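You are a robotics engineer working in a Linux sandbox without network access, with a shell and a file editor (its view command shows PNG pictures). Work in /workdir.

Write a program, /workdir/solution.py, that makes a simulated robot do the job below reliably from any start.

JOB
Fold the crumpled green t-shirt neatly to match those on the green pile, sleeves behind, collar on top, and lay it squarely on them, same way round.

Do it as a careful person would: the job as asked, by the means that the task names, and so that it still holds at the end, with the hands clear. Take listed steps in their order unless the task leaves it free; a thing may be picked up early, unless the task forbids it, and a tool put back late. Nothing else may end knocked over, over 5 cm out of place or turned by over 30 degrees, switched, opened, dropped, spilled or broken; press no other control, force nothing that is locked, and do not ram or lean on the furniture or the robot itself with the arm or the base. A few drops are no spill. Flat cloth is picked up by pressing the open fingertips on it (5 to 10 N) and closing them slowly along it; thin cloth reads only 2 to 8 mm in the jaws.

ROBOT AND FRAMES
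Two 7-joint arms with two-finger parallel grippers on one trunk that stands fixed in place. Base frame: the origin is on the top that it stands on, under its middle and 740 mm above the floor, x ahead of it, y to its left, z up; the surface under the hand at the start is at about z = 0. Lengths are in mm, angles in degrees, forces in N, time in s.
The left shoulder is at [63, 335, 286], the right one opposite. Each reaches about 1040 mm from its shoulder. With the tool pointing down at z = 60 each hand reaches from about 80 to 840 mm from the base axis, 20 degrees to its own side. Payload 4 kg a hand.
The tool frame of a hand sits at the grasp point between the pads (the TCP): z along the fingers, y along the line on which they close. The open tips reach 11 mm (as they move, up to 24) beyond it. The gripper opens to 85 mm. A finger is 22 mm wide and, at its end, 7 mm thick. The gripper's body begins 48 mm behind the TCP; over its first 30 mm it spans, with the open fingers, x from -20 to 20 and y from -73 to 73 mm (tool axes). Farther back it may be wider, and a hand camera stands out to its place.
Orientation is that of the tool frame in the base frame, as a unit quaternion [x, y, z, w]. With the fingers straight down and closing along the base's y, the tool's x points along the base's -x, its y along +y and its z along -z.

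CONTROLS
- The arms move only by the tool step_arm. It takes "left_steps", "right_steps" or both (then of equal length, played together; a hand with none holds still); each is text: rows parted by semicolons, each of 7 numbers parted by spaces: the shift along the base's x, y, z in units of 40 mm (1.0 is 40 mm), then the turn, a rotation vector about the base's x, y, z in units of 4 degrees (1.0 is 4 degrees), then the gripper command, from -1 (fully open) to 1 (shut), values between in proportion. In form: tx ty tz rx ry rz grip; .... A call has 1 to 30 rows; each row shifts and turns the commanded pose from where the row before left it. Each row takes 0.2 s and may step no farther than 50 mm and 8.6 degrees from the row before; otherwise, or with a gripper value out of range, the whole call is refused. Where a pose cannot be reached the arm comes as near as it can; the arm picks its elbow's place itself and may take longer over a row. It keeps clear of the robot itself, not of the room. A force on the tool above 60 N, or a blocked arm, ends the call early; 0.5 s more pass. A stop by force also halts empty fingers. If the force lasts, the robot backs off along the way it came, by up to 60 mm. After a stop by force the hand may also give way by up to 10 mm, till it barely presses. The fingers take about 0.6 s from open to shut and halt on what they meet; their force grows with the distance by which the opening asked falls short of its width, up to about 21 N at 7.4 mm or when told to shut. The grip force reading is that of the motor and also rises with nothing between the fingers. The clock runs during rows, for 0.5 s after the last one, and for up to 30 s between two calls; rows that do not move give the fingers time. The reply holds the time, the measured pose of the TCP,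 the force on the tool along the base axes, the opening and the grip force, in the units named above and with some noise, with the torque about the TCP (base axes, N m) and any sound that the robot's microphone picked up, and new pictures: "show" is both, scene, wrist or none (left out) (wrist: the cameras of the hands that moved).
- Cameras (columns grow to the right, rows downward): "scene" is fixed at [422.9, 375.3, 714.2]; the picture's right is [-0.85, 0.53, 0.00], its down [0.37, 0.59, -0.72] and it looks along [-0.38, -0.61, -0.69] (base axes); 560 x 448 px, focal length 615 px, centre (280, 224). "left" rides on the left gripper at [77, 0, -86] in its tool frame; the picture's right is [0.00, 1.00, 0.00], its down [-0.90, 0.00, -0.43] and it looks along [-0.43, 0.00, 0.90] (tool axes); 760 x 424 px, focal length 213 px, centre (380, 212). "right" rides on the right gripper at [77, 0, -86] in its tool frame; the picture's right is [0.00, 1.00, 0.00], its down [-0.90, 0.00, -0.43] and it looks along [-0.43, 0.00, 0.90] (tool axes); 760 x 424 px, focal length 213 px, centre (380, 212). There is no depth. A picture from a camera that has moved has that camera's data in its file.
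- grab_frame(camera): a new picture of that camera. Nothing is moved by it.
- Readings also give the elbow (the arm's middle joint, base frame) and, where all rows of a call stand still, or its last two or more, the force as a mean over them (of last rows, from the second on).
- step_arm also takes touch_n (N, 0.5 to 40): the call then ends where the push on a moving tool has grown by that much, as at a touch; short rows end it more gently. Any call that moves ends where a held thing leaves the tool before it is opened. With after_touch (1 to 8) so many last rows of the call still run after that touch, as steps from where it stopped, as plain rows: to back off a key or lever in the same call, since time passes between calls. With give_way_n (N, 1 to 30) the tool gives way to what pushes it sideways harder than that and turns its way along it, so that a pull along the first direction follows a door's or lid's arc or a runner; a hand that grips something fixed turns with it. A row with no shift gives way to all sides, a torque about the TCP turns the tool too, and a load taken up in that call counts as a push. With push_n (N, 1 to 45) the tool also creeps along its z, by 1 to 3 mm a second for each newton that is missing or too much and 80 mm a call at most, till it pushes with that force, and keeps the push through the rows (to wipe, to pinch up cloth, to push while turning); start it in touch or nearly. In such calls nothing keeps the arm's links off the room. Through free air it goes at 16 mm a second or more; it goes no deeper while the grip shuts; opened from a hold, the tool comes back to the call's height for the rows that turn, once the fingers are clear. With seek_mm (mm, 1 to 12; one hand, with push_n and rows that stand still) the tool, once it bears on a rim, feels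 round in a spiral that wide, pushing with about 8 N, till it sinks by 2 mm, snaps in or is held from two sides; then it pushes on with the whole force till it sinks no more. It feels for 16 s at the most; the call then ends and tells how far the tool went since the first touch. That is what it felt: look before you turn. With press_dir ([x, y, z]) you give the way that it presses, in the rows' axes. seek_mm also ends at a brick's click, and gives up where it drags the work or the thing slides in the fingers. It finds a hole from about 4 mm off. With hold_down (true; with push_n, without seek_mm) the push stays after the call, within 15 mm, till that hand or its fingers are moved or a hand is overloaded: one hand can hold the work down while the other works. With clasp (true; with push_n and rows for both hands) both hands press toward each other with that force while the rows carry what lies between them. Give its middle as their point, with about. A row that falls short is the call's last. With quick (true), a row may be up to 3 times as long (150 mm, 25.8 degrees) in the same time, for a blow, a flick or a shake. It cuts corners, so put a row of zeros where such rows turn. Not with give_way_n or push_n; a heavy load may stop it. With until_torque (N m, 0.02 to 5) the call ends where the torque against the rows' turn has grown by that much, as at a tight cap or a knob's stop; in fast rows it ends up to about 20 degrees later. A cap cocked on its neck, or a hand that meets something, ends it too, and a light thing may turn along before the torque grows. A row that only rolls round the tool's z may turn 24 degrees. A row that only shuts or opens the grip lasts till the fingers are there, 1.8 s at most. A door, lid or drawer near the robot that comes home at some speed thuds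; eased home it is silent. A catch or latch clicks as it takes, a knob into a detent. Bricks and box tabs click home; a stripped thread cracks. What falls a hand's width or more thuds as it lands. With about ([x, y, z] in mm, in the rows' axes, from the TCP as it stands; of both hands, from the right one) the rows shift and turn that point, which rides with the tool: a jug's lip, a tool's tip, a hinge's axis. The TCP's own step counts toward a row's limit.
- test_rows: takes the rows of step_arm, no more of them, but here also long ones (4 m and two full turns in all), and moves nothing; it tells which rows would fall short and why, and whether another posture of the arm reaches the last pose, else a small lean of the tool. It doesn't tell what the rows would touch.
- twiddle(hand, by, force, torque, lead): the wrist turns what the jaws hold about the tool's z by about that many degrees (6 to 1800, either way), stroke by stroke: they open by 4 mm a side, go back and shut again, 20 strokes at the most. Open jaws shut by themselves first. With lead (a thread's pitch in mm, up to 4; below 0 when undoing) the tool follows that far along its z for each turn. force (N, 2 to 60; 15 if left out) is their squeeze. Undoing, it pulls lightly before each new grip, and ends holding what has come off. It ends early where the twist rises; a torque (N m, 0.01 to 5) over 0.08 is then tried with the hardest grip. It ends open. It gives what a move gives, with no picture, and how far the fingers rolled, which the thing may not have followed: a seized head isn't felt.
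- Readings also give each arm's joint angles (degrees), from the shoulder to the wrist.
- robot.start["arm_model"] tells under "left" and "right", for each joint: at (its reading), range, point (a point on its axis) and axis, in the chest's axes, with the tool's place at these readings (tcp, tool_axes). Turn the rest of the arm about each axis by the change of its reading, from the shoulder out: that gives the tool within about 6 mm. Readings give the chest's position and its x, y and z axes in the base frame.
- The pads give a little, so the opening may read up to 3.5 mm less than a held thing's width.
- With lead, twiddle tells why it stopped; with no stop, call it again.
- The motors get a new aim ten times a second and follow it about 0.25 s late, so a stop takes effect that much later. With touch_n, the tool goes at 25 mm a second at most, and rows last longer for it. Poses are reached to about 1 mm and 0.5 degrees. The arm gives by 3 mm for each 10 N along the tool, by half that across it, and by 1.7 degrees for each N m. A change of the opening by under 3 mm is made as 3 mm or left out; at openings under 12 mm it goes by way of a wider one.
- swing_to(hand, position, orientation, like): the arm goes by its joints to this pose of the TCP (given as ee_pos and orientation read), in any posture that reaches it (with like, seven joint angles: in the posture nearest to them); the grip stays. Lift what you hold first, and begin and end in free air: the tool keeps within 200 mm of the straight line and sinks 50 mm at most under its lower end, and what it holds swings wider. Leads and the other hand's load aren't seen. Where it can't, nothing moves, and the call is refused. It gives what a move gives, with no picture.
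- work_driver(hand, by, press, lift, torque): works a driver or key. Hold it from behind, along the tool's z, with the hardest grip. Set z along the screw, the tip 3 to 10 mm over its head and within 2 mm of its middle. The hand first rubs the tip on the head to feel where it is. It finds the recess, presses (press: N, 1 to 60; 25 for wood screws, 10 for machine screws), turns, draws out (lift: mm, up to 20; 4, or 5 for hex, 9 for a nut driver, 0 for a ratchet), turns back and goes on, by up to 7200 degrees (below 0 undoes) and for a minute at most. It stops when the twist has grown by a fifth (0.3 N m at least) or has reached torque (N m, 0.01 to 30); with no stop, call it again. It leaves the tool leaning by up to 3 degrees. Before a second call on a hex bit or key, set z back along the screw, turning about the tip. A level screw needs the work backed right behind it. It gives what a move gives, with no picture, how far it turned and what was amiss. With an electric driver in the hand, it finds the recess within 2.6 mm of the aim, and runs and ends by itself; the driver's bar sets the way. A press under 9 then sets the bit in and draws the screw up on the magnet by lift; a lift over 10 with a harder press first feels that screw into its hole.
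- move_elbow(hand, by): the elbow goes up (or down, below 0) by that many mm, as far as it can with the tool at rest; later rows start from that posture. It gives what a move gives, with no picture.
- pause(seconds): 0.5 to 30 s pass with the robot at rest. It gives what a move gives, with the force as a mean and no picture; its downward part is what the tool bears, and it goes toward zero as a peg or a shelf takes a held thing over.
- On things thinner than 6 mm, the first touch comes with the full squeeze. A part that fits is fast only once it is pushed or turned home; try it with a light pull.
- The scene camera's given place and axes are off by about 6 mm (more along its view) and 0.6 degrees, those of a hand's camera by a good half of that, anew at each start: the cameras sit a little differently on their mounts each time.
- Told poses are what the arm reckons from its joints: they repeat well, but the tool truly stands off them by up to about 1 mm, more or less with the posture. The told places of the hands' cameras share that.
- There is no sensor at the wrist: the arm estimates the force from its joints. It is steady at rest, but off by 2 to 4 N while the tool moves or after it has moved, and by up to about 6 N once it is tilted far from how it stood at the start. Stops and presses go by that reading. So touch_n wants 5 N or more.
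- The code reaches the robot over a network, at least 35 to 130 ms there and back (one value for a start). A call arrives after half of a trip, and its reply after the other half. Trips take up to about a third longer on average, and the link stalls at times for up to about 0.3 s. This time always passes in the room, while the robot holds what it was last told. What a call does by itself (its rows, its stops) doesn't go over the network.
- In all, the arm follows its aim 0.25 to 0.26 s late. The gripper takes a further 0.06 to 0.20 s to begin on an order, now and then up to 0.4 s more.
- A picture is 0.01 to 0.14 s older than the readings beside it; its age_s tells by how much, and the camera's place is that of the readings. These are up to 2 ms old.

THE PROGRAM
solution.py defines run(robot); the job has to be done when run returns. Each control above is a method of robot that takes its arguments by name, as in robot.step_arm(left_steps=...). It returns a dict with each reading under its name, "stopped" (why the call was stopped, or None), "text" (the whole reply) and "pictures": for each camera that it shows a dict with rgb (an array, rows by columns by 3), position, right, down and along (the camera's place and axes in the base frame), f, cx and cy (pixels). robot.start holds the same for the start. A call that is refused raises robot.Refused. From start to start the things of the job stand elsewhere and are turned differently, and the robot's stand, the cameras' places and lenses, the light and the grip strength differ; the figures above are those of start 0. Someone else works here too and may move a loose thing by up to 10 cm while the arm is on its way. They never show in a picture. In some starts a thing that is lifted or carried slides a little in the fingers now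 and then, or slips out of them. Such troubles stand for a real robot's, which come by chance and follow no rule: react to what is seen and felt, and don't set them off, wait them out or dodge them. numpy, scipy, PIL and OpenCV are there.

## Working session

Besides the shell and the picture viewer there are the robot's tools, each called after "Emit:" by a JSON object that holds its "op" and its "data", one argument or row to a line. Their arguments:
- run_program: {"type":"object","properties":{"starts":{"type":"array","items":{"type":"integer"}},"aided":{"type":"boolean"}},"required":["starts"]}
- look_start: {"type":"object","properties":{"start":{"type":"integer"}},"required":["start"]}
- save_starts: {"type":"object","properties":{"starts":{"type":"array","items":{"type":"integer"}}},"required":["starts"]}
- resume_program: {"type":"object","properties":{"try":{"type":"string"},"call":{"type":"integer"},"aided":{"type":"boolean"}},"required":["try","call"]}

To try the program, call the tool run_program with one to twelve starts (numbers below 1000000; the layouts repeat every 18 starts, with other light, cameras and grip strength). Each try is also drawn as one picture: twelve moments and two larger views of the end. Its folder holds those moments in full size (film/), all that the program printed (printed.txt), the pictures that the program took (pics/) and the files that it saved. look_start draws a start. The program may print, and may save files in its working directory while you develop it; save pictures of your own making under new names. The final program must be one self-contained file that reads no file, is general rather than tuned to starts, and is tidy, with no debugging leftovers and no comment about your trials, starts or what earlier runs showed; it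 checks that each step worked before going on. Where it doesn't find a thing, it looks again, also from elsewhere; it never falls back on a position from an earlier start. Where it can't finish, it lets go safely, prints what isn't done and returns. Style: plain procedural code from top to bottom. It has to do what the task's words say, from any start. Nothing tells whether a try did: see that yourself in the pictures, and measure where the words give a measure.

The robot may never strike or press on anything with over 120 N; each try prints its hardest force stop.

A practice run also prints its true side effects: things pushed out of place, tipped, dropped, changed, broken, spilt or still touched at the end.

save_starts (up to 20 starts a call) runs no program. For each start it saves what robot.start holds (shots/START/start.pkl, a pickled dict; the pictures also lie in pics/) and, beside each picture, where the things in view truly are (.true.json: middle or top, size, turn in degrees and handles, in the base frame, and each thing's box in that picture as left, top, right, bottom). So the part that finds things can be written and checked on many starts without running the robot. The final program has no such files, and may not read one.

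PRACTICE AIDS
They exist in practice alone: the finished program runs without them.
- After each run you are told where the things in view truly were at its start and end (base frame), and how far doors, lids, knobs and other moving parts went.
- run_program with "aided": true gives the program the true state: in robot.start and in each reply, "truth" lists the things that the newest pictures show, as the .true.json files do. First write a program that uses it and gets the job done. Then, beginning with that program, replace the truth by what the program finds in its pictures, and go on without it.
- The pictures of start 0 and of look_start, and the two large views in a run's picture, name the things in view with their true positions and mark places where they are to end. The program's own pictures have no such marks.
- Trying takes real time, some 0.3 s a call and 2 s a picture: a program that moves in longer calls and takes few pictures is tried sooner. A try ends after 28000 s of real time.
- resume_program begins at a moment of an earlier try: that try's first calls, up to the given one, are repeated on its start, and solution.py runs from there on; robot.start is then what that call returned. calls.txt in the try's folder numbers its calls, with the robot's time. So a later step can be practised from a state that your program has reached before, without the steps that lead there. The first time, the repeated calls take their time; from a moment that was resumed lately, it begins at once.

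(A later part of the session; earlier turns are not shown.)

```bash
cd /workdir; cat sol/a_motion.py
```

```text
"""Fold the crumpled green t-shirt and lay it on the green pile.

The shirt is hung from its far ends until its sleeves show, spread face down with the collar toward
the robot, folded in at both sides and then in half, and turned over onto the pile by the fold.
Lengths are in mm and angles in degrees, in the base frame.
"""
import itertools
import math

import cv2
import numpy as np
from scipy import ndimage as ndi
from scipy.optimize import minimize
from scipy.spatial.distance import cdist
from scipy.spatial.transform import Rotation as Rot

HANDS = ("left", "right")
SIDE = {"left": 1, "right": -1}
OTHER = {"left": "right", "right": "left"}
SHOULDER = {h: np.array([61.0, 333.0 * SIDE[h], 286.0]) for h in HANDS}
UPPER_ARM, FOREARM, HAND = 421.0, 314.0, 309.5
TIP = 24.5  # the shut fingertips reach this far beyond the TCP
HOLDING = 0.7  # least opening that shows cloth in the jaws
LOOK_HEIGHT = 400.0
ATTEMPTS = 8

S = {}  # the robot, its last reply, the commanded poses and what has been found


class Trouble(Exception):
    """A step did not work; the shirt has to be looked at anew."""


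# ---------------------------------------------------------------- geometry

def unit(v):
    v = np.asarray(v, float)
    return v / max(np.linalg.norm(v), 1e-9)


def heading(angle):
    return np.array([math.cos(math.radians(angle)), math.sin(math.radians(angle))])


def bearing(v):
    return math.degrees(math.atan2(v[1], v[0]))


def wrap(angle):
    return (angle + 180) % 360 - 180


def placed(pose, points):
    """Points of a frame with the pose (x, y, angle), in the base frame."""
    return np.asarray(pose[:2]) + np.asarray(points, float) @ np.array([heading(pose[2]), heading(pose[2] + 90)])


def local(pose, points):
    """Points of the base frame, in the frame with this pose."""
    return (np.asarray(points, float) - pose[:2]) @ np.array([heading(pose[2]), heading(pose[2] + 90)]).T


# ---------------------------------------------------------------- the arms
# A hand's pose is the place of its shut fingertips, its yaw and its lean. At yaw 0 the fingers close
# along y with the camera toward -x. The lean is a level vector, in degrees, that swings the tips its way.

# Spheres (x, y, z from the fingertips, radius) that cover a hand and its camera.
HAND_SPHERES = np.array([(0, 0, -15, 16), (0, 0, -60, 36), (0, 30, -100, 30), (0, -30, -100, 30), (77, 25, -115, 25),
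                         (77, -25, -115, 25)] + [(0, 0, -back, 44) for back in range(135, 340, 50)], float)


def rotation(vector):
    return cv2.Rodrigues(np.asarray(vector, float))[0]


def rotation_vector(turn):
    axis = np.array([turn[2, 1] - turn[1, 2], turn[0, 2] - turn[2, 0], turn[1, 0] - turn[0, 1]]) / 2
    return unit(axis) * math.atan2(np.linalg.norm(axis), (np.trace(turn) - 1) / 2)


def attitude(yaw, lean):
    """The tool's axes, as columns."""
    return rotation(np.radians([lean[1], -lean[0], 0])) @ rotation([0, 0, math.radians(yaw)]) * (-1, 1, -1)


def pointing(lean):
    angle = math.hypot(*lean)
    share = math.sin(math.radians(angle)) / max(angle, 1e-9)
    return np.array([lean[0] * share, lean[1] * share, -math.cos(math.radians(angle))])


def azimuth(h, p):
    return bearing(np.asarray(p[:2]) - SHOULDER[h][:2])


def elbow_over(h, wrist):
    """The elbow in the plain posture, where it stands highest."""
    x, y, z = wrist - SHOULDER[h]
    d, level = math.hypot(x, y, z), math.hypot(x, y)
    slope = math.asin(z / d) - math.acos(max(-1, min(1, (d * d + FOREARM ** 2 - UPPER_ARM ** 2) / (2 * d * FOREARM))))
    return wrist - FOREARM * np.array([x / level * math.cos(slope), y / level * math.cos(slope), math.sin(slope)])


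def in_reach(h, tip, lean, margin=0.0):
    axis = pointing(lean)
    wrist = tip - (HAND + TIP) * axis
    if not 258 + margin < math.dist(wrist, SHOULDER[h]) < 712 - margin:
        return False
    elbow = elbow_over(h, wrist)
    bend = math.degrees(math.acos((wrist - elbow) @ axis / (FOREARM + 1e-6)))
    tipped_back = (SHOULDER[h] - elbow)[:2] @ heading(azimuth(h, wrist))
    return bend < 105 - margin / 4 and tipped_back < (max(25, lookup(S["walls"], SHOULDER[h][:2]) - 130) if "walls" in S else 25)


def reach_lean(h, tip, wanted):
    """The lean nearest to the wanted one with which the arm reaches the tip; None if there is none."""
    outward = heading(azimuth(h, tip))
    for extra in sorted(range(-50, 91), key=abs):
        if in_reach(h, tip, wanted + extra * outward):
            return wanted + extra * outward
    return None


def tilt_at(h, pose):
    lean = reach_lean(h, pose["tip"], pose["lean"])
    return pose["lean"] if lean is None else lean


def level_lean(h, xy, yaw, wanted=0.0):
    """Like reach_lean at the table, but only about the closing line, which keeps both fingertips down."""
    for angle in sorted(range(-55, 56), key=lambda a: abs(a - wanted)):
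        if all(in_reach(h, np.array([*xy, z]), angle * heading(yaw), 6) for z in (0, 50)):
            return angle * heading(yaw)
    return None


def spheres(h, tip, axes, wrist, elbow):
    """Spheres (x, y, z, radius) that cover an arm."""
    joints = np.array([wrist, elbow, SHOULDER[h], SHOULDER[h] * (1, 1, 0)])
    links = (joints[:3, None] + np.diff(joints, axis=0)[:, None] * np.linspace(0.15, 1, 6)[:, None]).reshape(-1, 3)
    return np.c_[np.vstack([tip + HAND_SPHERES[:, :3] @ axes.T, links]), np.r_[HAND_SPHERES[:, 3], np.full(len(links), 47)]]


def off_walls(arm):
    """How far an arm stays from the walls and from whatever may be mounted on them."""
    return (lookup(S["walls"], arm[:, :2]) - arm[:, 3] - 18 * (arm[:, 2] > 150)).min() if "walls" in S else 100.0


def off_trunk(arm):
    """How far an arm stays from the post between the arms, and its hand from its own base."""
    return min((np.hypot(arm[:, 0], arm[:, 1]) - arm[:, 3]).min() - 30, cdist(arm[:8, :3], arm[-6:, :3]).min() - 85)


def apart(left, right):
    return (cdist(left[:, :3], right[:, :3]) - left[:, None, 3] - right[:, 3]).min()


def plain_arm(h, pose):
    """The spheres of an arm that holds this pose in the plain posture, and its own leeway there."""
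    lean = reach_lean(h, pose["tip"], pose["lean"])
    if lean is None:
        return None, -100.0
    axes = attitude(pose["yaw"], lean)
    wrist = pose["tip"] - (HAND + TIP) * axes[:, 2]
    arm = spheres(h, pose["tip"], axes, wrist, elbow_over(h, wrist))
    twist = abs(pose["yaw"] - azimuth(h, pose["tip"]) - 180)
    return arm, min(off_walls(arm), off_trunk(arm), 2 * (170 - twist))


def leeway(poses):
    """How far the arms in these poses stay from each other, the walls, the trunk and the wrists' stops."""
    (left, own_left), (right, own_right) = (plain_arm(h, poses[h]) for h in HANDS)
    return -100.0 if left is None or right is None else min(own_left, own_right, apart(left, right))


def leeway_along(poses, stations):
    """The least leeway of the arms as they go from these poses through these stations."""
    least = leeway(poses)
    for station in stations:
        poses = {h: arrived(poses[h], station[h]) if h in station else poses[h] for h in HANDS}
        least = min(least, leeway(poses))
        if least < -20:
            break
    return least


def linkage(h, joints):
    """At these joint angles: a point on each joint's axis, those axes, the TCP and the tool's axes."""
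    model = S["model"][h]
    turn, shift, points, axes = np.eye(3), S["chest"], [], []
    for axis, point, angle in zip(model["axis"], model["point"], np.radians(joints - model["at"])):
        points.append(turn @ point + shift)
        axes.append(turn @ axis)
        turn = turn @ rotation(axis * angle)
        shift = points[-1] - turn @ point
    return np.array(points), np.array(axes), turn @ model["tcp"] + shift, turn @ model["tool_axes"].T


def postures(h, rows):
    """The arm's spheres after each of these rows: it follows them with the least turn of its joints."""
    joints = np.array(S["reply"][h + "_joint angles"])
    points, axes, tcp, tool = linkage(h, joints)
    goal, wanted, arms = tcp, tool, []
    for row in rows:
        count = 1 + int(max(np.linalg.norm(row[:3]), np.linalg.norm(row[3:6]) / 2) * 1.5)
        for _ in range(count):
            goal, wanted = goal + 40 * row[:3] / count, rotation(np.radians(4 * row[3:6] / count)) @ wanted
            jacobian = np.c_[np.cross(axes, tcp - points) / 300, axes].T
            miss = np.r_[(goal - tcp) / 300, rotation_vector(wanted @ tool.T)]
            step = np.degrees(jacobian.T @ np.linalg.solve(jacobian @ jacobian.T + 1e-4 * np.eye(6), miss))
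            joints = np.clip(joints + step, *S["model"][h]["range"].T)
            points, axes, tcp, tool = linkage(h, joints)
        arms.append(spheres(h, tcp + TIP * tool[:, 2], tool, points[5], points[3]))
    S["predicted"] = dict(S.get("predicted", {}), **{h: joints})
    return arms


def clears_walls(rows):
    """Whether the arms, elbows and all, keep off the walls through these rows, or at least come no nearer."""
    for h, part in rows.items():
        room = [off_walls(arm) for arm in postures(h, [np.zeros(7), *part])]
        if min(room) < min(3, room[0] - 3):
            note("   WALL", h, round(room[0]), round(min(room)), int(np.argmin(room)), len(room))
            return False
    return True


def gap(h):
    return S["reply"][h + "_finger_gap"]


def measured(h):
    reply = S["reply"]
    axes = Rot.from_quat(reply[h + "_orientation"]).as_matrix()
    lean = unit(axes[:2, 2]) * math.degrees(math.acos(np.clip(-axes[2, 2], -1, 1)))
    tip = np.array(reply[h + "_ee_pos"]) + TIP * axes[:, 2]
    yaw = bearing((attitude(0, lean).T @ axes[:, 0]) * [1, -1, 1])
    joints = reply[h + "_joint angles"]
    guess = azimuth(h, tip) + 180 - SIDE[h] * joints[6]
    return {"tip": tip, "yaw": guess + wrap(yaw - guess), "lean": lean, "tilt": lean}


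def to(xy=None, z=None, yaw=None, lean=None, gap=None, speed=45.0, rows=1):
    """A waypoint; what is left out stays as it is. The speed is in mm a row."""
    return {"xy": xy, "z": z, "yaw": yaw, "lean": lean, "gap": gap, "speed": speed, "rows": rows}


def arrived(pose, point):
    xy = pose["tip"][:2] if point["xy"] is None else point["xy"]
    z = pose["tip"][2] if point["z"] is None else point["z"]
    goal = {key: pose[key] if point[key] is None else point[key] for key in ("yaw", "lean", "gap")}
    return dict(goal, tip=np.array([*xy, z], float), lean=np.array(goal["lean"], float))


def leg(h, start, goal, count):
    """The rows that take a hand from one pose to the next, and the pose reached."""
    rows, last = [], start
    off = start["tilt"] - tilt_at(h, start)
    for t in np.arange(1, count + 1) / count:
        pose = {key: start[key] + (goal[key] - start[key]) * t for key in ("tip", "yaw", "lean", "gap")}
        pose["tilt"] = tilt_at(h, pose) + off * (1 - t)
        shift = pose["tip"] - last["tip"] - TIP * (pointing(pose["tilt"]) - pointing(last["tilt"]))
        turn = rotation_vector(attitude(pose["yaw"], pose["tilt"]) @ attitude(last["yaw"], last["tilt"]).T)
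        rows.append(np.array([*(shift / 40), *(np.degrees(turn) / 4), np.clip(1 - pose["gap"] / 42.5, -1, 1)]))
        last = pose
    return rows, last


def rows_for(stations):
    """The rows that take the hands through these stations in step, and the poses at their end."""
    poses = {h: S["pose"][h] for h in HANDS if any(h in station for station in stations)}
    rows = {h: [] for h in poses}
    for station in stations:
        goals = {h: arrived(poses[h], station.get(h, to())) for h in poses}
        count = max(max(point["rows"], math.ceil(np.linalg.norm(goals[h]["tip"] - poses[h]["tip"]) / point["speed"]))
                    for h, point in station.items())
        for _ in range(8):
            legs = {h: leg(h, poses[h], goals[h], count) for h in poses}
            worst = max(max(np.linalg.norm(r[:3]) / 1.24, np.linalg.norm(r[3:6]) / 2.12) for part, _ in legs.values() for r in part)
            if worst <= 1:
                break
            count = math.ceil(count * min(worst, 2))
        for h in poses:
            rows[h] += legs[h][0]
            poses[h] = legs[h][1]
    return rows, poses


def as_steps(rows):
    return {h + "_steps": "; ".join(" ".join(f"{x:.5f}" for x in row) for row in part) for h, part in rows.items()}


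def play(stations, show=None, **options):
    """Moves the hands through these stations, each a waypoint by hand; tells whether they got to the end."""
    rows, poses = rows_for(stations)
    if not clears_walls(rows):
        raise Trouble("an arm would have come too near a wall")
    total = max(len(part) for part in rows.values())
    for first in range(0, total, 30):
        if show and first + 30 >= total:
            options["show"] = show
        S["reply"] = S["robot"].step_arm(**as_steps({h: part[first:first + 30] for h, part in rows.items()}), **options)
        log("call")
        if S["reply"]["stopped"] or "out of reach" in S["reply"]["text"]:
            if "touch_n" not in options: note("SHORT", {h: np.round(poses[h]["tip"]) for h in poses}, extra())
            for h in poses:
                S["pose"][h] = dict(measured(h), gap=S["pose"][h]["gap"])
            return False
    for h in poses:
        off = np.linalg.norm(linkage(h, S["predicted"][h])[0][3] - linkage(h, np.array(S["reply"][h + "_joint angles"]))[0][3])
        if off > 25: note("ELBOW OFF", h, round(off), S["predicted"][h], S["reply"][h + "_joint angles"])
    S["pose"].update(poses)
    return True


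def move(stations, show=None):
    if not play(stations, show):
        raise Trouble(S["reply"]["stopped"] or "a pose was out of reach")


def untwist(h):
    """Swings an arm whose joints have drifted back into its plain posture; the hand must be in free air."""
    reply, pose = S["reply"], S["pose"][h]
    joints = reply[h + "_joint angles"]
    if abs(joints[2]) > 20 or abs(joints[4]) > 20 or joints[5] < 0:
        toward = azimuth(h, pose["tip"])
        plain = [-SIDE[h] * toward, 15, 0, joints[3], 0, abs(joints[5]), SIDE[h] * wrap(toward + 180 - pose["yaw"])]
        try:
            S["reply"] = S["robot"].swing_to(hand=h, position=reply[h + "_ee_pos"], orientation=reply[h + "_orientation"], like=plain)
        except S["robot"].Refused as e:
            note("REFUSED", e)
            return
        log("swing")
        S["pose"][h] = dict(measured(h), gap=pose["gap"])


def passable(stations):
    """Whether the arms can follow these stations from where they are, by their model and by the robot's own test."""
    if not clears_walls(rows_for(stations)[0]):
        return False
    rows = {}
    for h in HANDS:
        rows[h], pose = [], S["pose"][h]
        for station in stations[:30]:
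            part, pose = leg(h, pose, arrived(pose, station.get(h, to())), max(1, 30 // len(stations)))
            rows[h] += part
    try:
        text = S["robot"].test_rows(**as_steps(rows))["text"]
    except S["robot"].Refused as e:
        note("REFUSED", e)
        return True
    if "fall short" in text: note("   test_rows", len(stations), text[:160].replace("\n", " "))
    return "fall short" not in text


def swing(start, goal):
    """Stations between two poses of both hands, which wheel round each other instead of passing close."""
    ends = []
    for poses in (start, goal):
        left, right = poses["left"]["tip"][:2], poses["right"]["tip"][:2]
        ends.append(np.array([*((left + right) / 2), np.linalg.norm(left - right) / 2, 90 + wrap(bearing(left - right) - 90)]))
    count = 3 + int(abs(ends[1][3] - ends[0][3]) // 25)
    stations = []
    for t in np.arange(1, count + 1) / count:
        x, y, half, angle = ends[0] + (ends[1] - ends[0]) * t
        mix = {h: {key: start[h][key] + (goal[h][key] - start[h][key]) * t for key in ("tip", "yaw", "lean")} for h in HANDS}
        stations.append({h: to((x, y) + SIDE[h] * half * heading(angle), mix[h]["tip"][2], mix[h]["yaw"], mix[h]["lean"]) for h in HANDS})
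    return stations


def way_to(goal, straight=True):
    """Stations through the air to these poses, by way of each hand's own side if the straight way is tight."""
    def ways():
        if straight:
            yield swing(S["pose"], goal)
        for y in (150, 260):
            via = {h: arrived(S["pose"][h], to((400, S["middle"] + y * SIDE[h]), 260, 180, (0, 0))) for h in HANDS}
            for half in (via, dict(S["pose"], left=via["left"]), dict(S["pose"], right=via["right"])):
                yield swing(S["pose"], half) + (swing(half, via) if half is not via else []) + swing(via, goal)

    wanted, tried = min(25, leeway(S["pose"]) - 3, leeway(goal) - 3), []
    for way in ways():
        tried.append((leeway_along(S["pose"], way) - 500 * (not clears_walls(rows_for(way)[0])), way))
        if tried[-1][0] >= wanted:
            break
    return max(tried, key=lambda item: item[0])[1]


def travel(poses, show=None):
    """Takes both hands through the air to these poses."""
    for attempt in range(3):
        stations = way_to(poses, attempt == 0)
        for h in HANDS:
            stations[-1][h]["gap"] = poses[h]["gap"]
        if play(stations, show):
            return
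        if S["reply"]["stopped"]:
            break
    raise Trouble("the arms could not get where they had to")


def upright(xy, z, yaw=180.0):
    """The pose of an open hand that points straight down."""
    return {"tip": np.array([*xy, z], float), "yaw": yaw, "lean": np.zeros(2), "gap": 85.0}


def aside(poses, stations=()):
    """Adds a pose for the idle hand, if there is one, that keeps it out of the other's way."""
    if len(poses) == 2:
        return poses
    h = OTHER[next(iter(poses))]
    options = []
    for angle, radius in itertools.product(range(0, 91, 15), (280, 380)):
        idle = upright(SHOULDER[h][:2] + radius * heading(SIDE[h] * angle), 300, 180.0 + SIDE[h] * angle)
        both = dict(poses, **{h: idle})
        options.append((min(leeway_along(both, stations), 60) - 0.03 * np.linalg.norm(idle["tip"] - S["pose"][h]["tip"]), both))
    return max(options, key=lambda option: option[0])[1]
```

```bash
cd /workdir; cat sol/b_vision.py sol/z_debug.py
```

```text
# ---------------------------------------------------------------- pictures

CELL = 2.0
XS, YS = np.arange(20, 860, CELL), np.arange(-940, 760, CELL)
GRID = np.dstack(np.meshgrid(XS, YS, indexing="ij"))
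GREEN = 0.17  # how much greener than the table the cloth is at its edge (log of the colour ratio)
OWN_FINGERS = np.array([(60, 424), (160, 300), (230, 285), (282, 238), (314, 238), (314, 345), (446, 345), (446, 238),
                        (478, 238), (530, 285), (600, 300), (700, 424)])


def lookup(chart, points):
    """The values of a map of the table at these points."""
    cells = np.rint((np.asarray(points) - GRID[0, 0]) / CELL).astype(int)
    return chart[cells[..., 0].clip(0, len(XS) - 1), cells[..., 1].clip(0, len(YS) - 1)]


def depth_in(mask):
    """The distance to the edge of a mask: above zero within it, below zero outside."""
    return CELL * (ndi.distance_transform_edt(mask) - ndi.distance_transform_edt(~mask)) + np.where(mask, -0.5, 0.5) * CELL


def sample(picture, points, z, blur=0.6):
    """The log colours that a picture shows at these points of a level plane, and where it shows them at all."""
    rays = np.dstack([points, np.full(points.shape[:2], z)]) - np.asarray(picture["position"])
    along = np.maximum(rays @ np.asarray(picture["along"]), 1e-3)
    u = (picture["cx"] - 0.5 + picture["f"] * (rays @ np.asarray(picture["right"])) / along).astype(np.float32)
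    v = (picture["cy"] - 0.5 + picture["f"] * (rays @ np.asarray(picture["down"])) / along).astype(np.float32)
    colours = np.log(cv2.GaussianBlur(picture["rgb"].astype(np.float32), (0, 0), blur) + 4)
    clear = np.ones(colours.shape[:2], np.uint8)
    cv2.fillPoly(clear, [OWN_FINGERS], 0)
    return cv2.remap(colours, u, v, cv2.INTER_LINEAR), cv2.remap(clear, u, v, cv2.INTER_NEAREST) > 0


def hue(colours):
    """Red and blue against green."""
    return colours[..., ::2] - colours[..., 1:2]


def greenness(h, colours):
    return -(hue(colours) - S["table hue"][h]).max(axis=-1)


def pictures(hands=HANDS):
    return [(h, S["reply"]["pictures"][h]) for h in hands]


def table_hue(picture):
    """The commonest hue below a camera; it stands for the table in that camera's colour cast."""
    colours, seen = sample(picture, GRID, 0, 2.0)
    near = seen & (np.linalg.norm(GRID - picture["position"][:2], axis=2) < 300)
    hues = hue(colours)[near]
    hues = hues[hues.max(axis=1) > -0.22]
    counts, reds, blues = np.histogram2d(*hues.T, bins=100, range=[[-0.5, 0.5]] * 2)
    i, j = np.unravel_index(ndi.gaussian_filter(counts, 1.5).argmax(), counts.shape)
    return np.array([reds[i], blues[j]]) + 0.005


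def green_map(views, z):
    """Where all the views that reach show green at that height, and where any view reaches."""
    votes, seen = np.ones(GRID.shape[:2], bool), np.zeros(GRID.shape[:2], bool)
    for h, picture in views:
        colours, shown = sample(picture, GRID, z)
        votes &= ndi.binary_closing(shown & (greenness(h, colours) > GREEN), iterations=6) | ~shown
        seen |= shown
    return votes & seen, seen


def patches(mask, least=4000):
    """The connected parts of a mask with their holes filled, largest first."""
    labels, count = ndi.label(ndi.binary_opening(mask, iterations=2))
    areas = ndi.sum(np.ones(mask.shape), labels, range(1, count + 1)) * CELL ** 2
    return [ndi.binary_fill_holes(labels == k + 1) for k in np.argsort(-areas) if areas[k] > least]


def print_on(views, mask, z):
    """The points of a patch of cloth that show the white print."""
    inner = ndi.binary_erosion(mask, iterations=3)
    best = np.zeros((0, 2))
    for h, picture in views:
        colours, shown = sample(picture, GRID, z)
        if (inner & shown).any():
            red = colours[..., 0] - np.median(colours[..., 0][inner & shown])
            tint = hue(colours) - S["table hue"][h]
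            white = inner & shown & (red > 0.45) & (greenness(h, colours) < GREEN) & (tint[..., 0] > tint[..., 1] + 0.03)
            if white.sum() > len(best):
                best = GRID[white]
    return best


def drawn(polygon):
    mask = np.zeros(GRID.shape[:2], np.uint8)
    cv2.fillPoly(mask, [np.rint((np.asarray(polygon) - GRID[0, 0])[:, ::-1] / CELL * 16).astype(np.int32)], 1, shift=4)
    return mask > 0


def hull(points):
    return drawn(cv2.convexHull(points.astype(np.float32))[:, 0])


def edge_along(mask, start, direction, limit=260):
    """The first point outside a mask on the way from a point within it."""
    way = np.asarray(start) + np.arange(0, limit, 0.5)[:, None] * direction
    return way[np.argmin(lookup(mask, way))]


def box_of(mask):
    """The pose of the rectangle that fits the sides of a patch, and its two sizes."""
    points = GRID[mask]
    contour = GRID[mask & ~ndi.binary_erosion(mask)]
    centre, _, angle = cv2.minAreaRect(points.astype(np.float32))
    fits = []
    for turn in np.arange(-8, 8.1, 0.5):
        rim = local((*centre, angle + turn), contour)
        low, high = np.percentile(rim, [8, 92], axis=0)
        fits.append((np.minimum(np.minimum(abs(rim - low), abs(rim - high)).min(axis=1), 6).mean(), angle + turn))
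    angle = min(fits)[1]
    flat = local((*centre, angle), points)
    low, high = flat.min(axis=0) - CELL / 2, flat.max(axis=0) + CELL / 2
    return np.array([*placed((*centre, angle), (low + high) / 2), angle]), high - low


# ---------------------------------------------------------------- the table and the pile

def bare_and_taken(views):
    """Where these views show the bare table, and where they show a thing that is not green."""
    bare, taken, cloth = (np.zeros(GRID.shape[:2]) for _ in range(3))
    for h, picture in views:
        colours, shown = sample(picture, GRID, 0, 1.5)
        tint = hue(colours) - S["table hue"][h]
        plain = shown & (abs(tint).max(axis=2) < 0.085) & (tint[..., 0] - tint[..., 1] < 0.065)
        green = shown & (greenness(h, colours) > 0.06) & ndi.binary_dilation(greenness(h, colours) > GREEN, iterations=5)
        weight = 1 / np.linalg.norm(np.dstack([GRID, np.zeros(bare.shape)]) - picture["position"], axis=2) ** 6
        bare += weight * plain
        cloth += weight * green
        taken += weight * (shown & ~plain & ~green)
    taken = ndi.binary_opening(taken > bare + cloth, iterations=3)
    return (bare > 0) & ~taken, taken


def map_table(views):
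    """Maps the walls, the things on the table, and how well each hand reaches down to it and high over it."""
    bare, S["things"] = bare_and_taken(views)
    table = GRID[patches(ndi.binary_closing(bare, iterations=2))[0]]
    rim = np.vstack([table, table * (0, 1) - (100, 0), table * (1, 0) + (0, YS[-1] + 100)])
    S["walls"] = depth_in(hull(rim))
    S["low"], S["high"] = {}, {}
    for h in HANDS:
        own, other, trunk = (np.linalg.norm(GRID - at, axis=2) for at in (SHOULDER[h][:2], SHOULDER[OTHER[h]][:2], (0, 0)))
        S["low"][h] = np.minimum.reduce([own - 165, 710 - own, other - 150, trunk - 125, S["walls"] - 55, GRID[..., 0] - 140])
        S["high"][h] = np.minimum.reduce([own - 150, 800 - own, other - 170, trunk - 140, S["walls"] - 60, GRID[..., 0] - 115])


def map_room(shirt, other_cloth):
    """Maps how far it is from each place to the nearest thing but the shirt."""
    taken = (S["things"] & ~ndi.binary_dilation(shirt, iterations=6)) | (S["walls"] < 0)
    for patch in other_cloth:
        taken |= hull(GRID[patch])
    for centre in (SHOULDER["left"][:2], SHOULDER["right"][:2], (0, 0)):
        taken |= np.linalg.norm(GRID - centre, axis=2) < 50
    S["room"] = depth_in(~taken)


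def shortfall(places, angle, needs):
    """How far short these places fall, at this angle, of the needs: (map, points, value wanted, weight) each."""
    cost = 0
    for chart, points, wanted, weight in needs:
        values = lookup(chart, places[:, None] + placed((0, 0, angle), points))
        cost = cost + weight * (np.maximum(0, wanted - values) ** 2).mean(axis=1)
    return np.sqrt(cost)


def best_spot(angle, needs):
    """The least shortfall at this angle, and the pose that has it."""
    places = GRID[::4, ::4][S["room"][::4, ::4] > 0]
    cost = shortfall(places, angle, needs)
    return cost.min(), np.array([*places[cost.argmin()], angle])


def pile_in(views, z):
    """The pile as these views show it at that height: the squarest green patch that bears the print."""
    green, seen = green_map(views, z)
    found = []
    for patch in patches(green, 15000):
        pose, size = box_of(patch)
        fill = patch.sum() * CELL ** 2 / size.prod()
        white = print_on(views, patch, z)
        if fill > 0.82 and len(white) > 40 and seen[ndi.binary_dilation(patch, iterations=2)].mean() > 0.995:
            quarters = round(wrap(bearing(white.mean(axis=0) - pose[:2]) - pose[2]) / 90)
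            pose[2] = wrap(pose[2] + 90 * quarters)
            found.append((fill, {"pose": pose, "size": size[::-1] if quarters % 2 else size, "mask": patch}))
    return max(found, key=lambda item: item[0])[1] if found else None


def print_height(views, centre):
    """The height at which two views agree best on the cloth round a point."""
    points = centre + np.dstack(np.meshgrid(*[np.arange(-70, 71, 1.5)] * 2, indexing="ij"))
    scores = {}
    for z in range(10, 150):
        (a, seen_a), (b, seen_b) = (sample(picture, points, z) for _, picture in views)
        both = seen_a & seen_b
        if both.mean() > 0.4:
            scores[z] = np.corrcoef(a[..., 0][both], b[..., 0][both])[0, 1]
    note("print height", max(scores, key=scores.get), max(scores.values()))
    return max(scores, key=scores.get)


# ---------------------------------------------------------------- the shirt's outline
# In the shirt's own frame u runs from the collar's tips to the hem and v across.

LENGTH, HALF_WIDTH = 385.0, 147.0
SLEEVE_END = np.array([98.0, 225.0])
HALF_OUTLINE = np.array([(18, 0), (14, 28), (0, 50), (26, 90), (48, 125), SLEEVE_END, (165, 190), (162, HALF_WIDTH), (LENGTH, HALF_WIDTH)])
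OUTLINE = np.vstack([HALF_OUTLINE[::-1] * (1, -1), HALF_OUTLINE[1:]])
YOKE = OUTLINE[2:-2]  # from cuff to cuff by way of the collar
SKIRT = np.array([(235, HALF_WIDTH), (LENGTH, HALF_WIDTH), (LENGTH, -HALF_WIDTH), (235, -HALF_WIDTH)])  # the hem and the sides by it
YOKE_FOLDED = np.c_[OUTLINE[:, 0].clip(SLEEVE_END[0] - 15), OUTLINE[:, 1]]


def beads(line, step=10.0):
    """Points along a line of the outline, and the directions from them into the cloth."""
    points, inward = [], []
    for a, b in zip(line, line[1:]):
        count = max(1, round(np.linalg.norm(b - a) / step))
        points += [a + (b - a) * (k + 0.5) / count for k in range(count)]
        inward += [heading(bearing(b - a) - 90)] * count
    return np.array(points), np.array(inward)


def closed(polygon):
    return np.vstack([polygon, polygon[:1]])


def settle(mask, line, pose):
    """Moves a pose till the line lies on the edge of the mask; also gives the share of it that does."""
    depth = depth_in(mask)
    points, inward = beads(line)
    middle = points.mean(axis=0)

    def pose_of(x):
        return np.array([*placed((x[0], x[1], x[2] / 3), -middle), x[2] / 3])

    def depth_at(x, shift):
        cells = (placed(pose_of(x), points + shift * inward) - GRID[0, 0]) / CELL
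        return ndi.map_coordinates(depth, cells.T, order=1, mode="nearest")

    def misfit(x):
        return np.log1p((depth_at(x, 0) / 4) ** 2).mean()

    start = np.array([*placed(pose, middle), pose[2] * 3])
    best = minimize(misfit, start, method="Nelder-Mead", options={"initial_simplex": start + 10 * np.eye(4, 3), "xatol": 0.2}).x
    return pose_of(best), np.mean((depth_at(best, 12) > 0) & (depth_at(best, -12) < 0))


def find_line(mask, line):
    """The pose in which a line of the outline fits the edge of the mask best, and how well."""
    signs = cv2.GaussianBlur(mask[::2, ::2].astype(np.float32), (0, 0), 1.5)
    points, inward = beads(line)
    middle = points.mean(axis=0)
    tries = []
    for angle in range(0, 360, 6):
        kernel = np.zeros((151, 151), np.float32)
        for shift in (12, -12):
            cells = np.rint(placed((0, 0, angle), points - middle + shift * inward) / (2 * CELL)).astype(int) + 75
            np.add.at(kernel, tuple(cells.T), shift)
        score = cv2.filter2D(signs, -1, kernel, borderType=cv2.BORDER_CONSTANT)
        i, j = np.unravel_index(score.argmax(), score.shape)
        tries.append((score[i, j], (*placed((*GRID[2 * i, 2 * j], angle), -middle), angle)))
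    return max((settle(mask, line, pose) for _, pose in sorted(tries, reverse=True)[:5]), key=lambda fit: fit[1])


def find_shirt(mask):
    """The shirt's pose, if most of its body shows; else None."""
    fits = [(outline, find_line(mask, closed(outline))[0]) for outline in (OUTLINE, YOKE_FOLDED)]
    note("   find_shirt", [(round(overlap(mask, placed(p, o)), 2), p) for o, p in fits])
    share, pose = max(((overlap(mask, placed(pose, outline)), pose) for outline, pose in fits), key=lambda item: item[0])
    return pose if share > 0.77 else None


def overlap(mask, polygon):
    shape = drawn(polygon)
    return (mask & shape).sum() / (mask | shape).sum()


def tip_toward(points, reach):
    """The point of the cloth that reaches farthest by this measure, and the bearing from there into the cloth."""
    tip = points[reach > reach.max() - 3]
    tip = tip[np.linalg.norm(tip - points[reach.argmax()], axis=1) < 15].mean(axis=0)
    inward = bearing(points[np.linalg.norm(points - tip, axis=1) < 40].mean(axis=0) - tip)
    return tip - 2 * heading(inward), inward


def tips_of(shirt):
    """The tips of the cloth: each with the bearing into the cloth, and with how much blunter it is than a square corner."""
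    points, rim = GRID[shirt], GRID[shirt & ~ndi.binary_erosion(shirt)]
    near = cdist(rim, points) < 45
    share = near.sum(axis=1) * CELL ** 2 / (math.pi * 45 ** 2)
    tips = []
    while share.min() < 0.45:
        k = share.argmin()
        inward = bearing(points[near[k]].mean(axis=0) - rim[k])
        tips.append((rim[k] - heading(inward), inward, max(0, share[k] - 0.28)))
        share[np.linalg.norm(rim - rim[k], axis=1) < 60] = 1
    return tips


def corner(shirt, pose, near, outward):
    """The tip of the cloth near a point of the shirt's frame that lies farthest out in a direction of that frame."""
    points = GRID[shirt]
    flat = local(pose, points)
    return tip_toward(points, flat @ unit(outward) - 3 * np.maximum(0, np.linalg.norm(flat - near, axis=1) - 80))


import time
T0 = time.time()
LOG = []
def note(*a):
    if not LOG: LOG.append(open("log.txt", "w"))
    np.set_printoptions(precision=1, suppress=True, linewidth=200)
    print(*a, file=LOG[0], flush=True)
def extra():
    return [l for l in S["reply"]["text"].split("\n") if not l.startswith(("t:", "left_", "right_", "chest", "pictures", "left joints allow", "right joints allow", "truth"))]
def log(tag):
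    r = S["reply"]
    S["calls"] = S.get("calls", 0) + 1
    note(f"   #{S['calls']} [{time.time()-T0:.0f}s t={r['t']:.1f}]", *[f"{h[0]} {np.round(measured(h)['tip'])} y{measured(h)['yaw']:.0f} l{np.round(measured(h)['lean'])} g{gap(h)} F{np.round(r[h+'_wrist_force'])} e {elbow_off(h):.0f} j {' '.join(str(round(a)) for a in r[h+'_joint angles'])} |" for h in HANDS])
def truth():
    for o in S["reply"].get("truth") or []:
        if o["name"] == "green t-shirt": note("   truth", np.array(o["own_corners"]).astype(int).tolist(), "neck", o["neck"], "open", o["lies_open"], "top", o["top_z"])
def snap(text, views, z, mask=None, lines=(), dots=()):
    tot = np.zeros(GRID.shape[:2] + (3,)); w = np.zeros(GRID.shape[:2])
    for h, p in views:
        c, ok = sample(p, GRID, z, .3)
        k = ok / np.linalg.norm(np.dstack([GRID, np.zeros(w.shape)]) - p["position"], axis=2) ** 12
        tot += (np.exp(c) - 4) * k[..., None]; w += k
    im = (tot / np.maximum(w, 1e-60)[..., None]).clip(0, 255).astype(np.uint8)[:, :, ::-1].copy()
    px = lambda P: np.rint((np.asarray(P) - GRID[0, 0])[..., ::-1] / CELL).astype(np.int32)
    if mask is not None: im[mask & ~ndi.binary_erosion(mask)] = (0, 200, 0)
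    for l in lines: cv2.polylines(im, [px(l)], False, (0, 0, 255))
    for d in dots: cv2.circle(im, tuple(int(v) for v in px(d)), 3, (0, 255, 255), -1)
    j = int((S["spot"][1] - YS[0]) / CELL) if "spot" in S else 0
    im = im[10:370, max(0, j - 290):j + 210][::-1, ::-1].copy() if "spot" in S else im[::-1, ::-1].copy()
    S["snaps"] = S.get("snaps", 0) + 1
    cv2.putText(im, f"{S['snaps']} #{S.get('calls', 0)} {text}", (4, 16), 0, .55, (255, 255, 0), 2)
    cv2.imwrite(f"snap{S['snaps']:02d}.png", im)
def widths(shirt, pose):
    f = local(pose, GRID[shirt])
    out = []
    for u in (50, 110, 180, 250, 310, 370):
        v = f[abs(f[:, 0] - u) < 4][:, 1]
        if len(v): out.append(f"{u}:{v.min():.0f}/{v.max():.0f}")
    return " ".join(out) + f" u {f[:,0].min():.0f}/{f[:,0].max():.0f}"
def resurvey(robot):
    """for resumed runs: rebuild the maps (cached per layout)"""
    import pickle, os
    begin(robot)
    key = "/workdir/cache/%s.pkl" % os.getcwd().split("start")[-1]
    note("cwd", os.getcwd())
    yc = (S["pose"]["left"]["tip"][1] + S["pose"]["right"]["tip"][1]) / 2
    S["walls"] = np.minimum(730 - GRID[..., 0], GRID[..., 1] - (yc - 620))
    travel({"left": upright((459, yc + 88), 340), "right": upright((438, yc - 450), 280)}, show="wrist")
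    survey()
def admire():
    c = S["pile"]["pose"]
    h = "right"
    views = look_with(h, c[:2] + (10, 0), 230); truth()
    S["spot"] = np.array([c[0], c[1] + 80, 0])
    box = placed(c, np.array([(1, 1), (1, -1), (-1, -1), (-1, 1), (1, 1)]) * S["pile"]["size"] / 2)
    snap("end", views, S["pile"]["top"] + 8, None, [box])
    move([{h: to(c[:2] + (160, 0), 150, 180, (-25, 0))}], show="both")
def elbow_off(h):
    p = measured(h); wrist = p["tip"] - (HAND + TIP) * pointing(p["lean"]); elbow = elbow_over(h, wrist)
    return (np.array(S["reply"][h + "_elbow"]) - elbow)[:2] @ heading(azimuth(h, wrist) + 90 * SIDE[h])
def cached(robot, name):
    import pickle, os
    f = "/workdir/cache/%s.pkl" % name
    if os.path.exists(f):
        begin(robot); S.update(pickle.load(open(f, "rb")))
    else:
        resurvey(robot); save_maps(f)
def save_maps(f="maps.pkl"):
    import pickle
    pickle.dump({k: S[k] for k in ("walls", "things", "low", "high", "room", "pile", "spot", "middle", "table hue") if k in S}, open(f, "wb"))
_begin = begin
def begin(robot):
    import pickle
    if "arm_model" not in robot.start:
        robot.start["arm_model"] = pickle.load(open("/workdir/shots/0/start.pkl", "rb"))["arm_model"]
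    _begin(robot)
def start_no():
    import os
    return os.getcwd().split("start")[-1]
```

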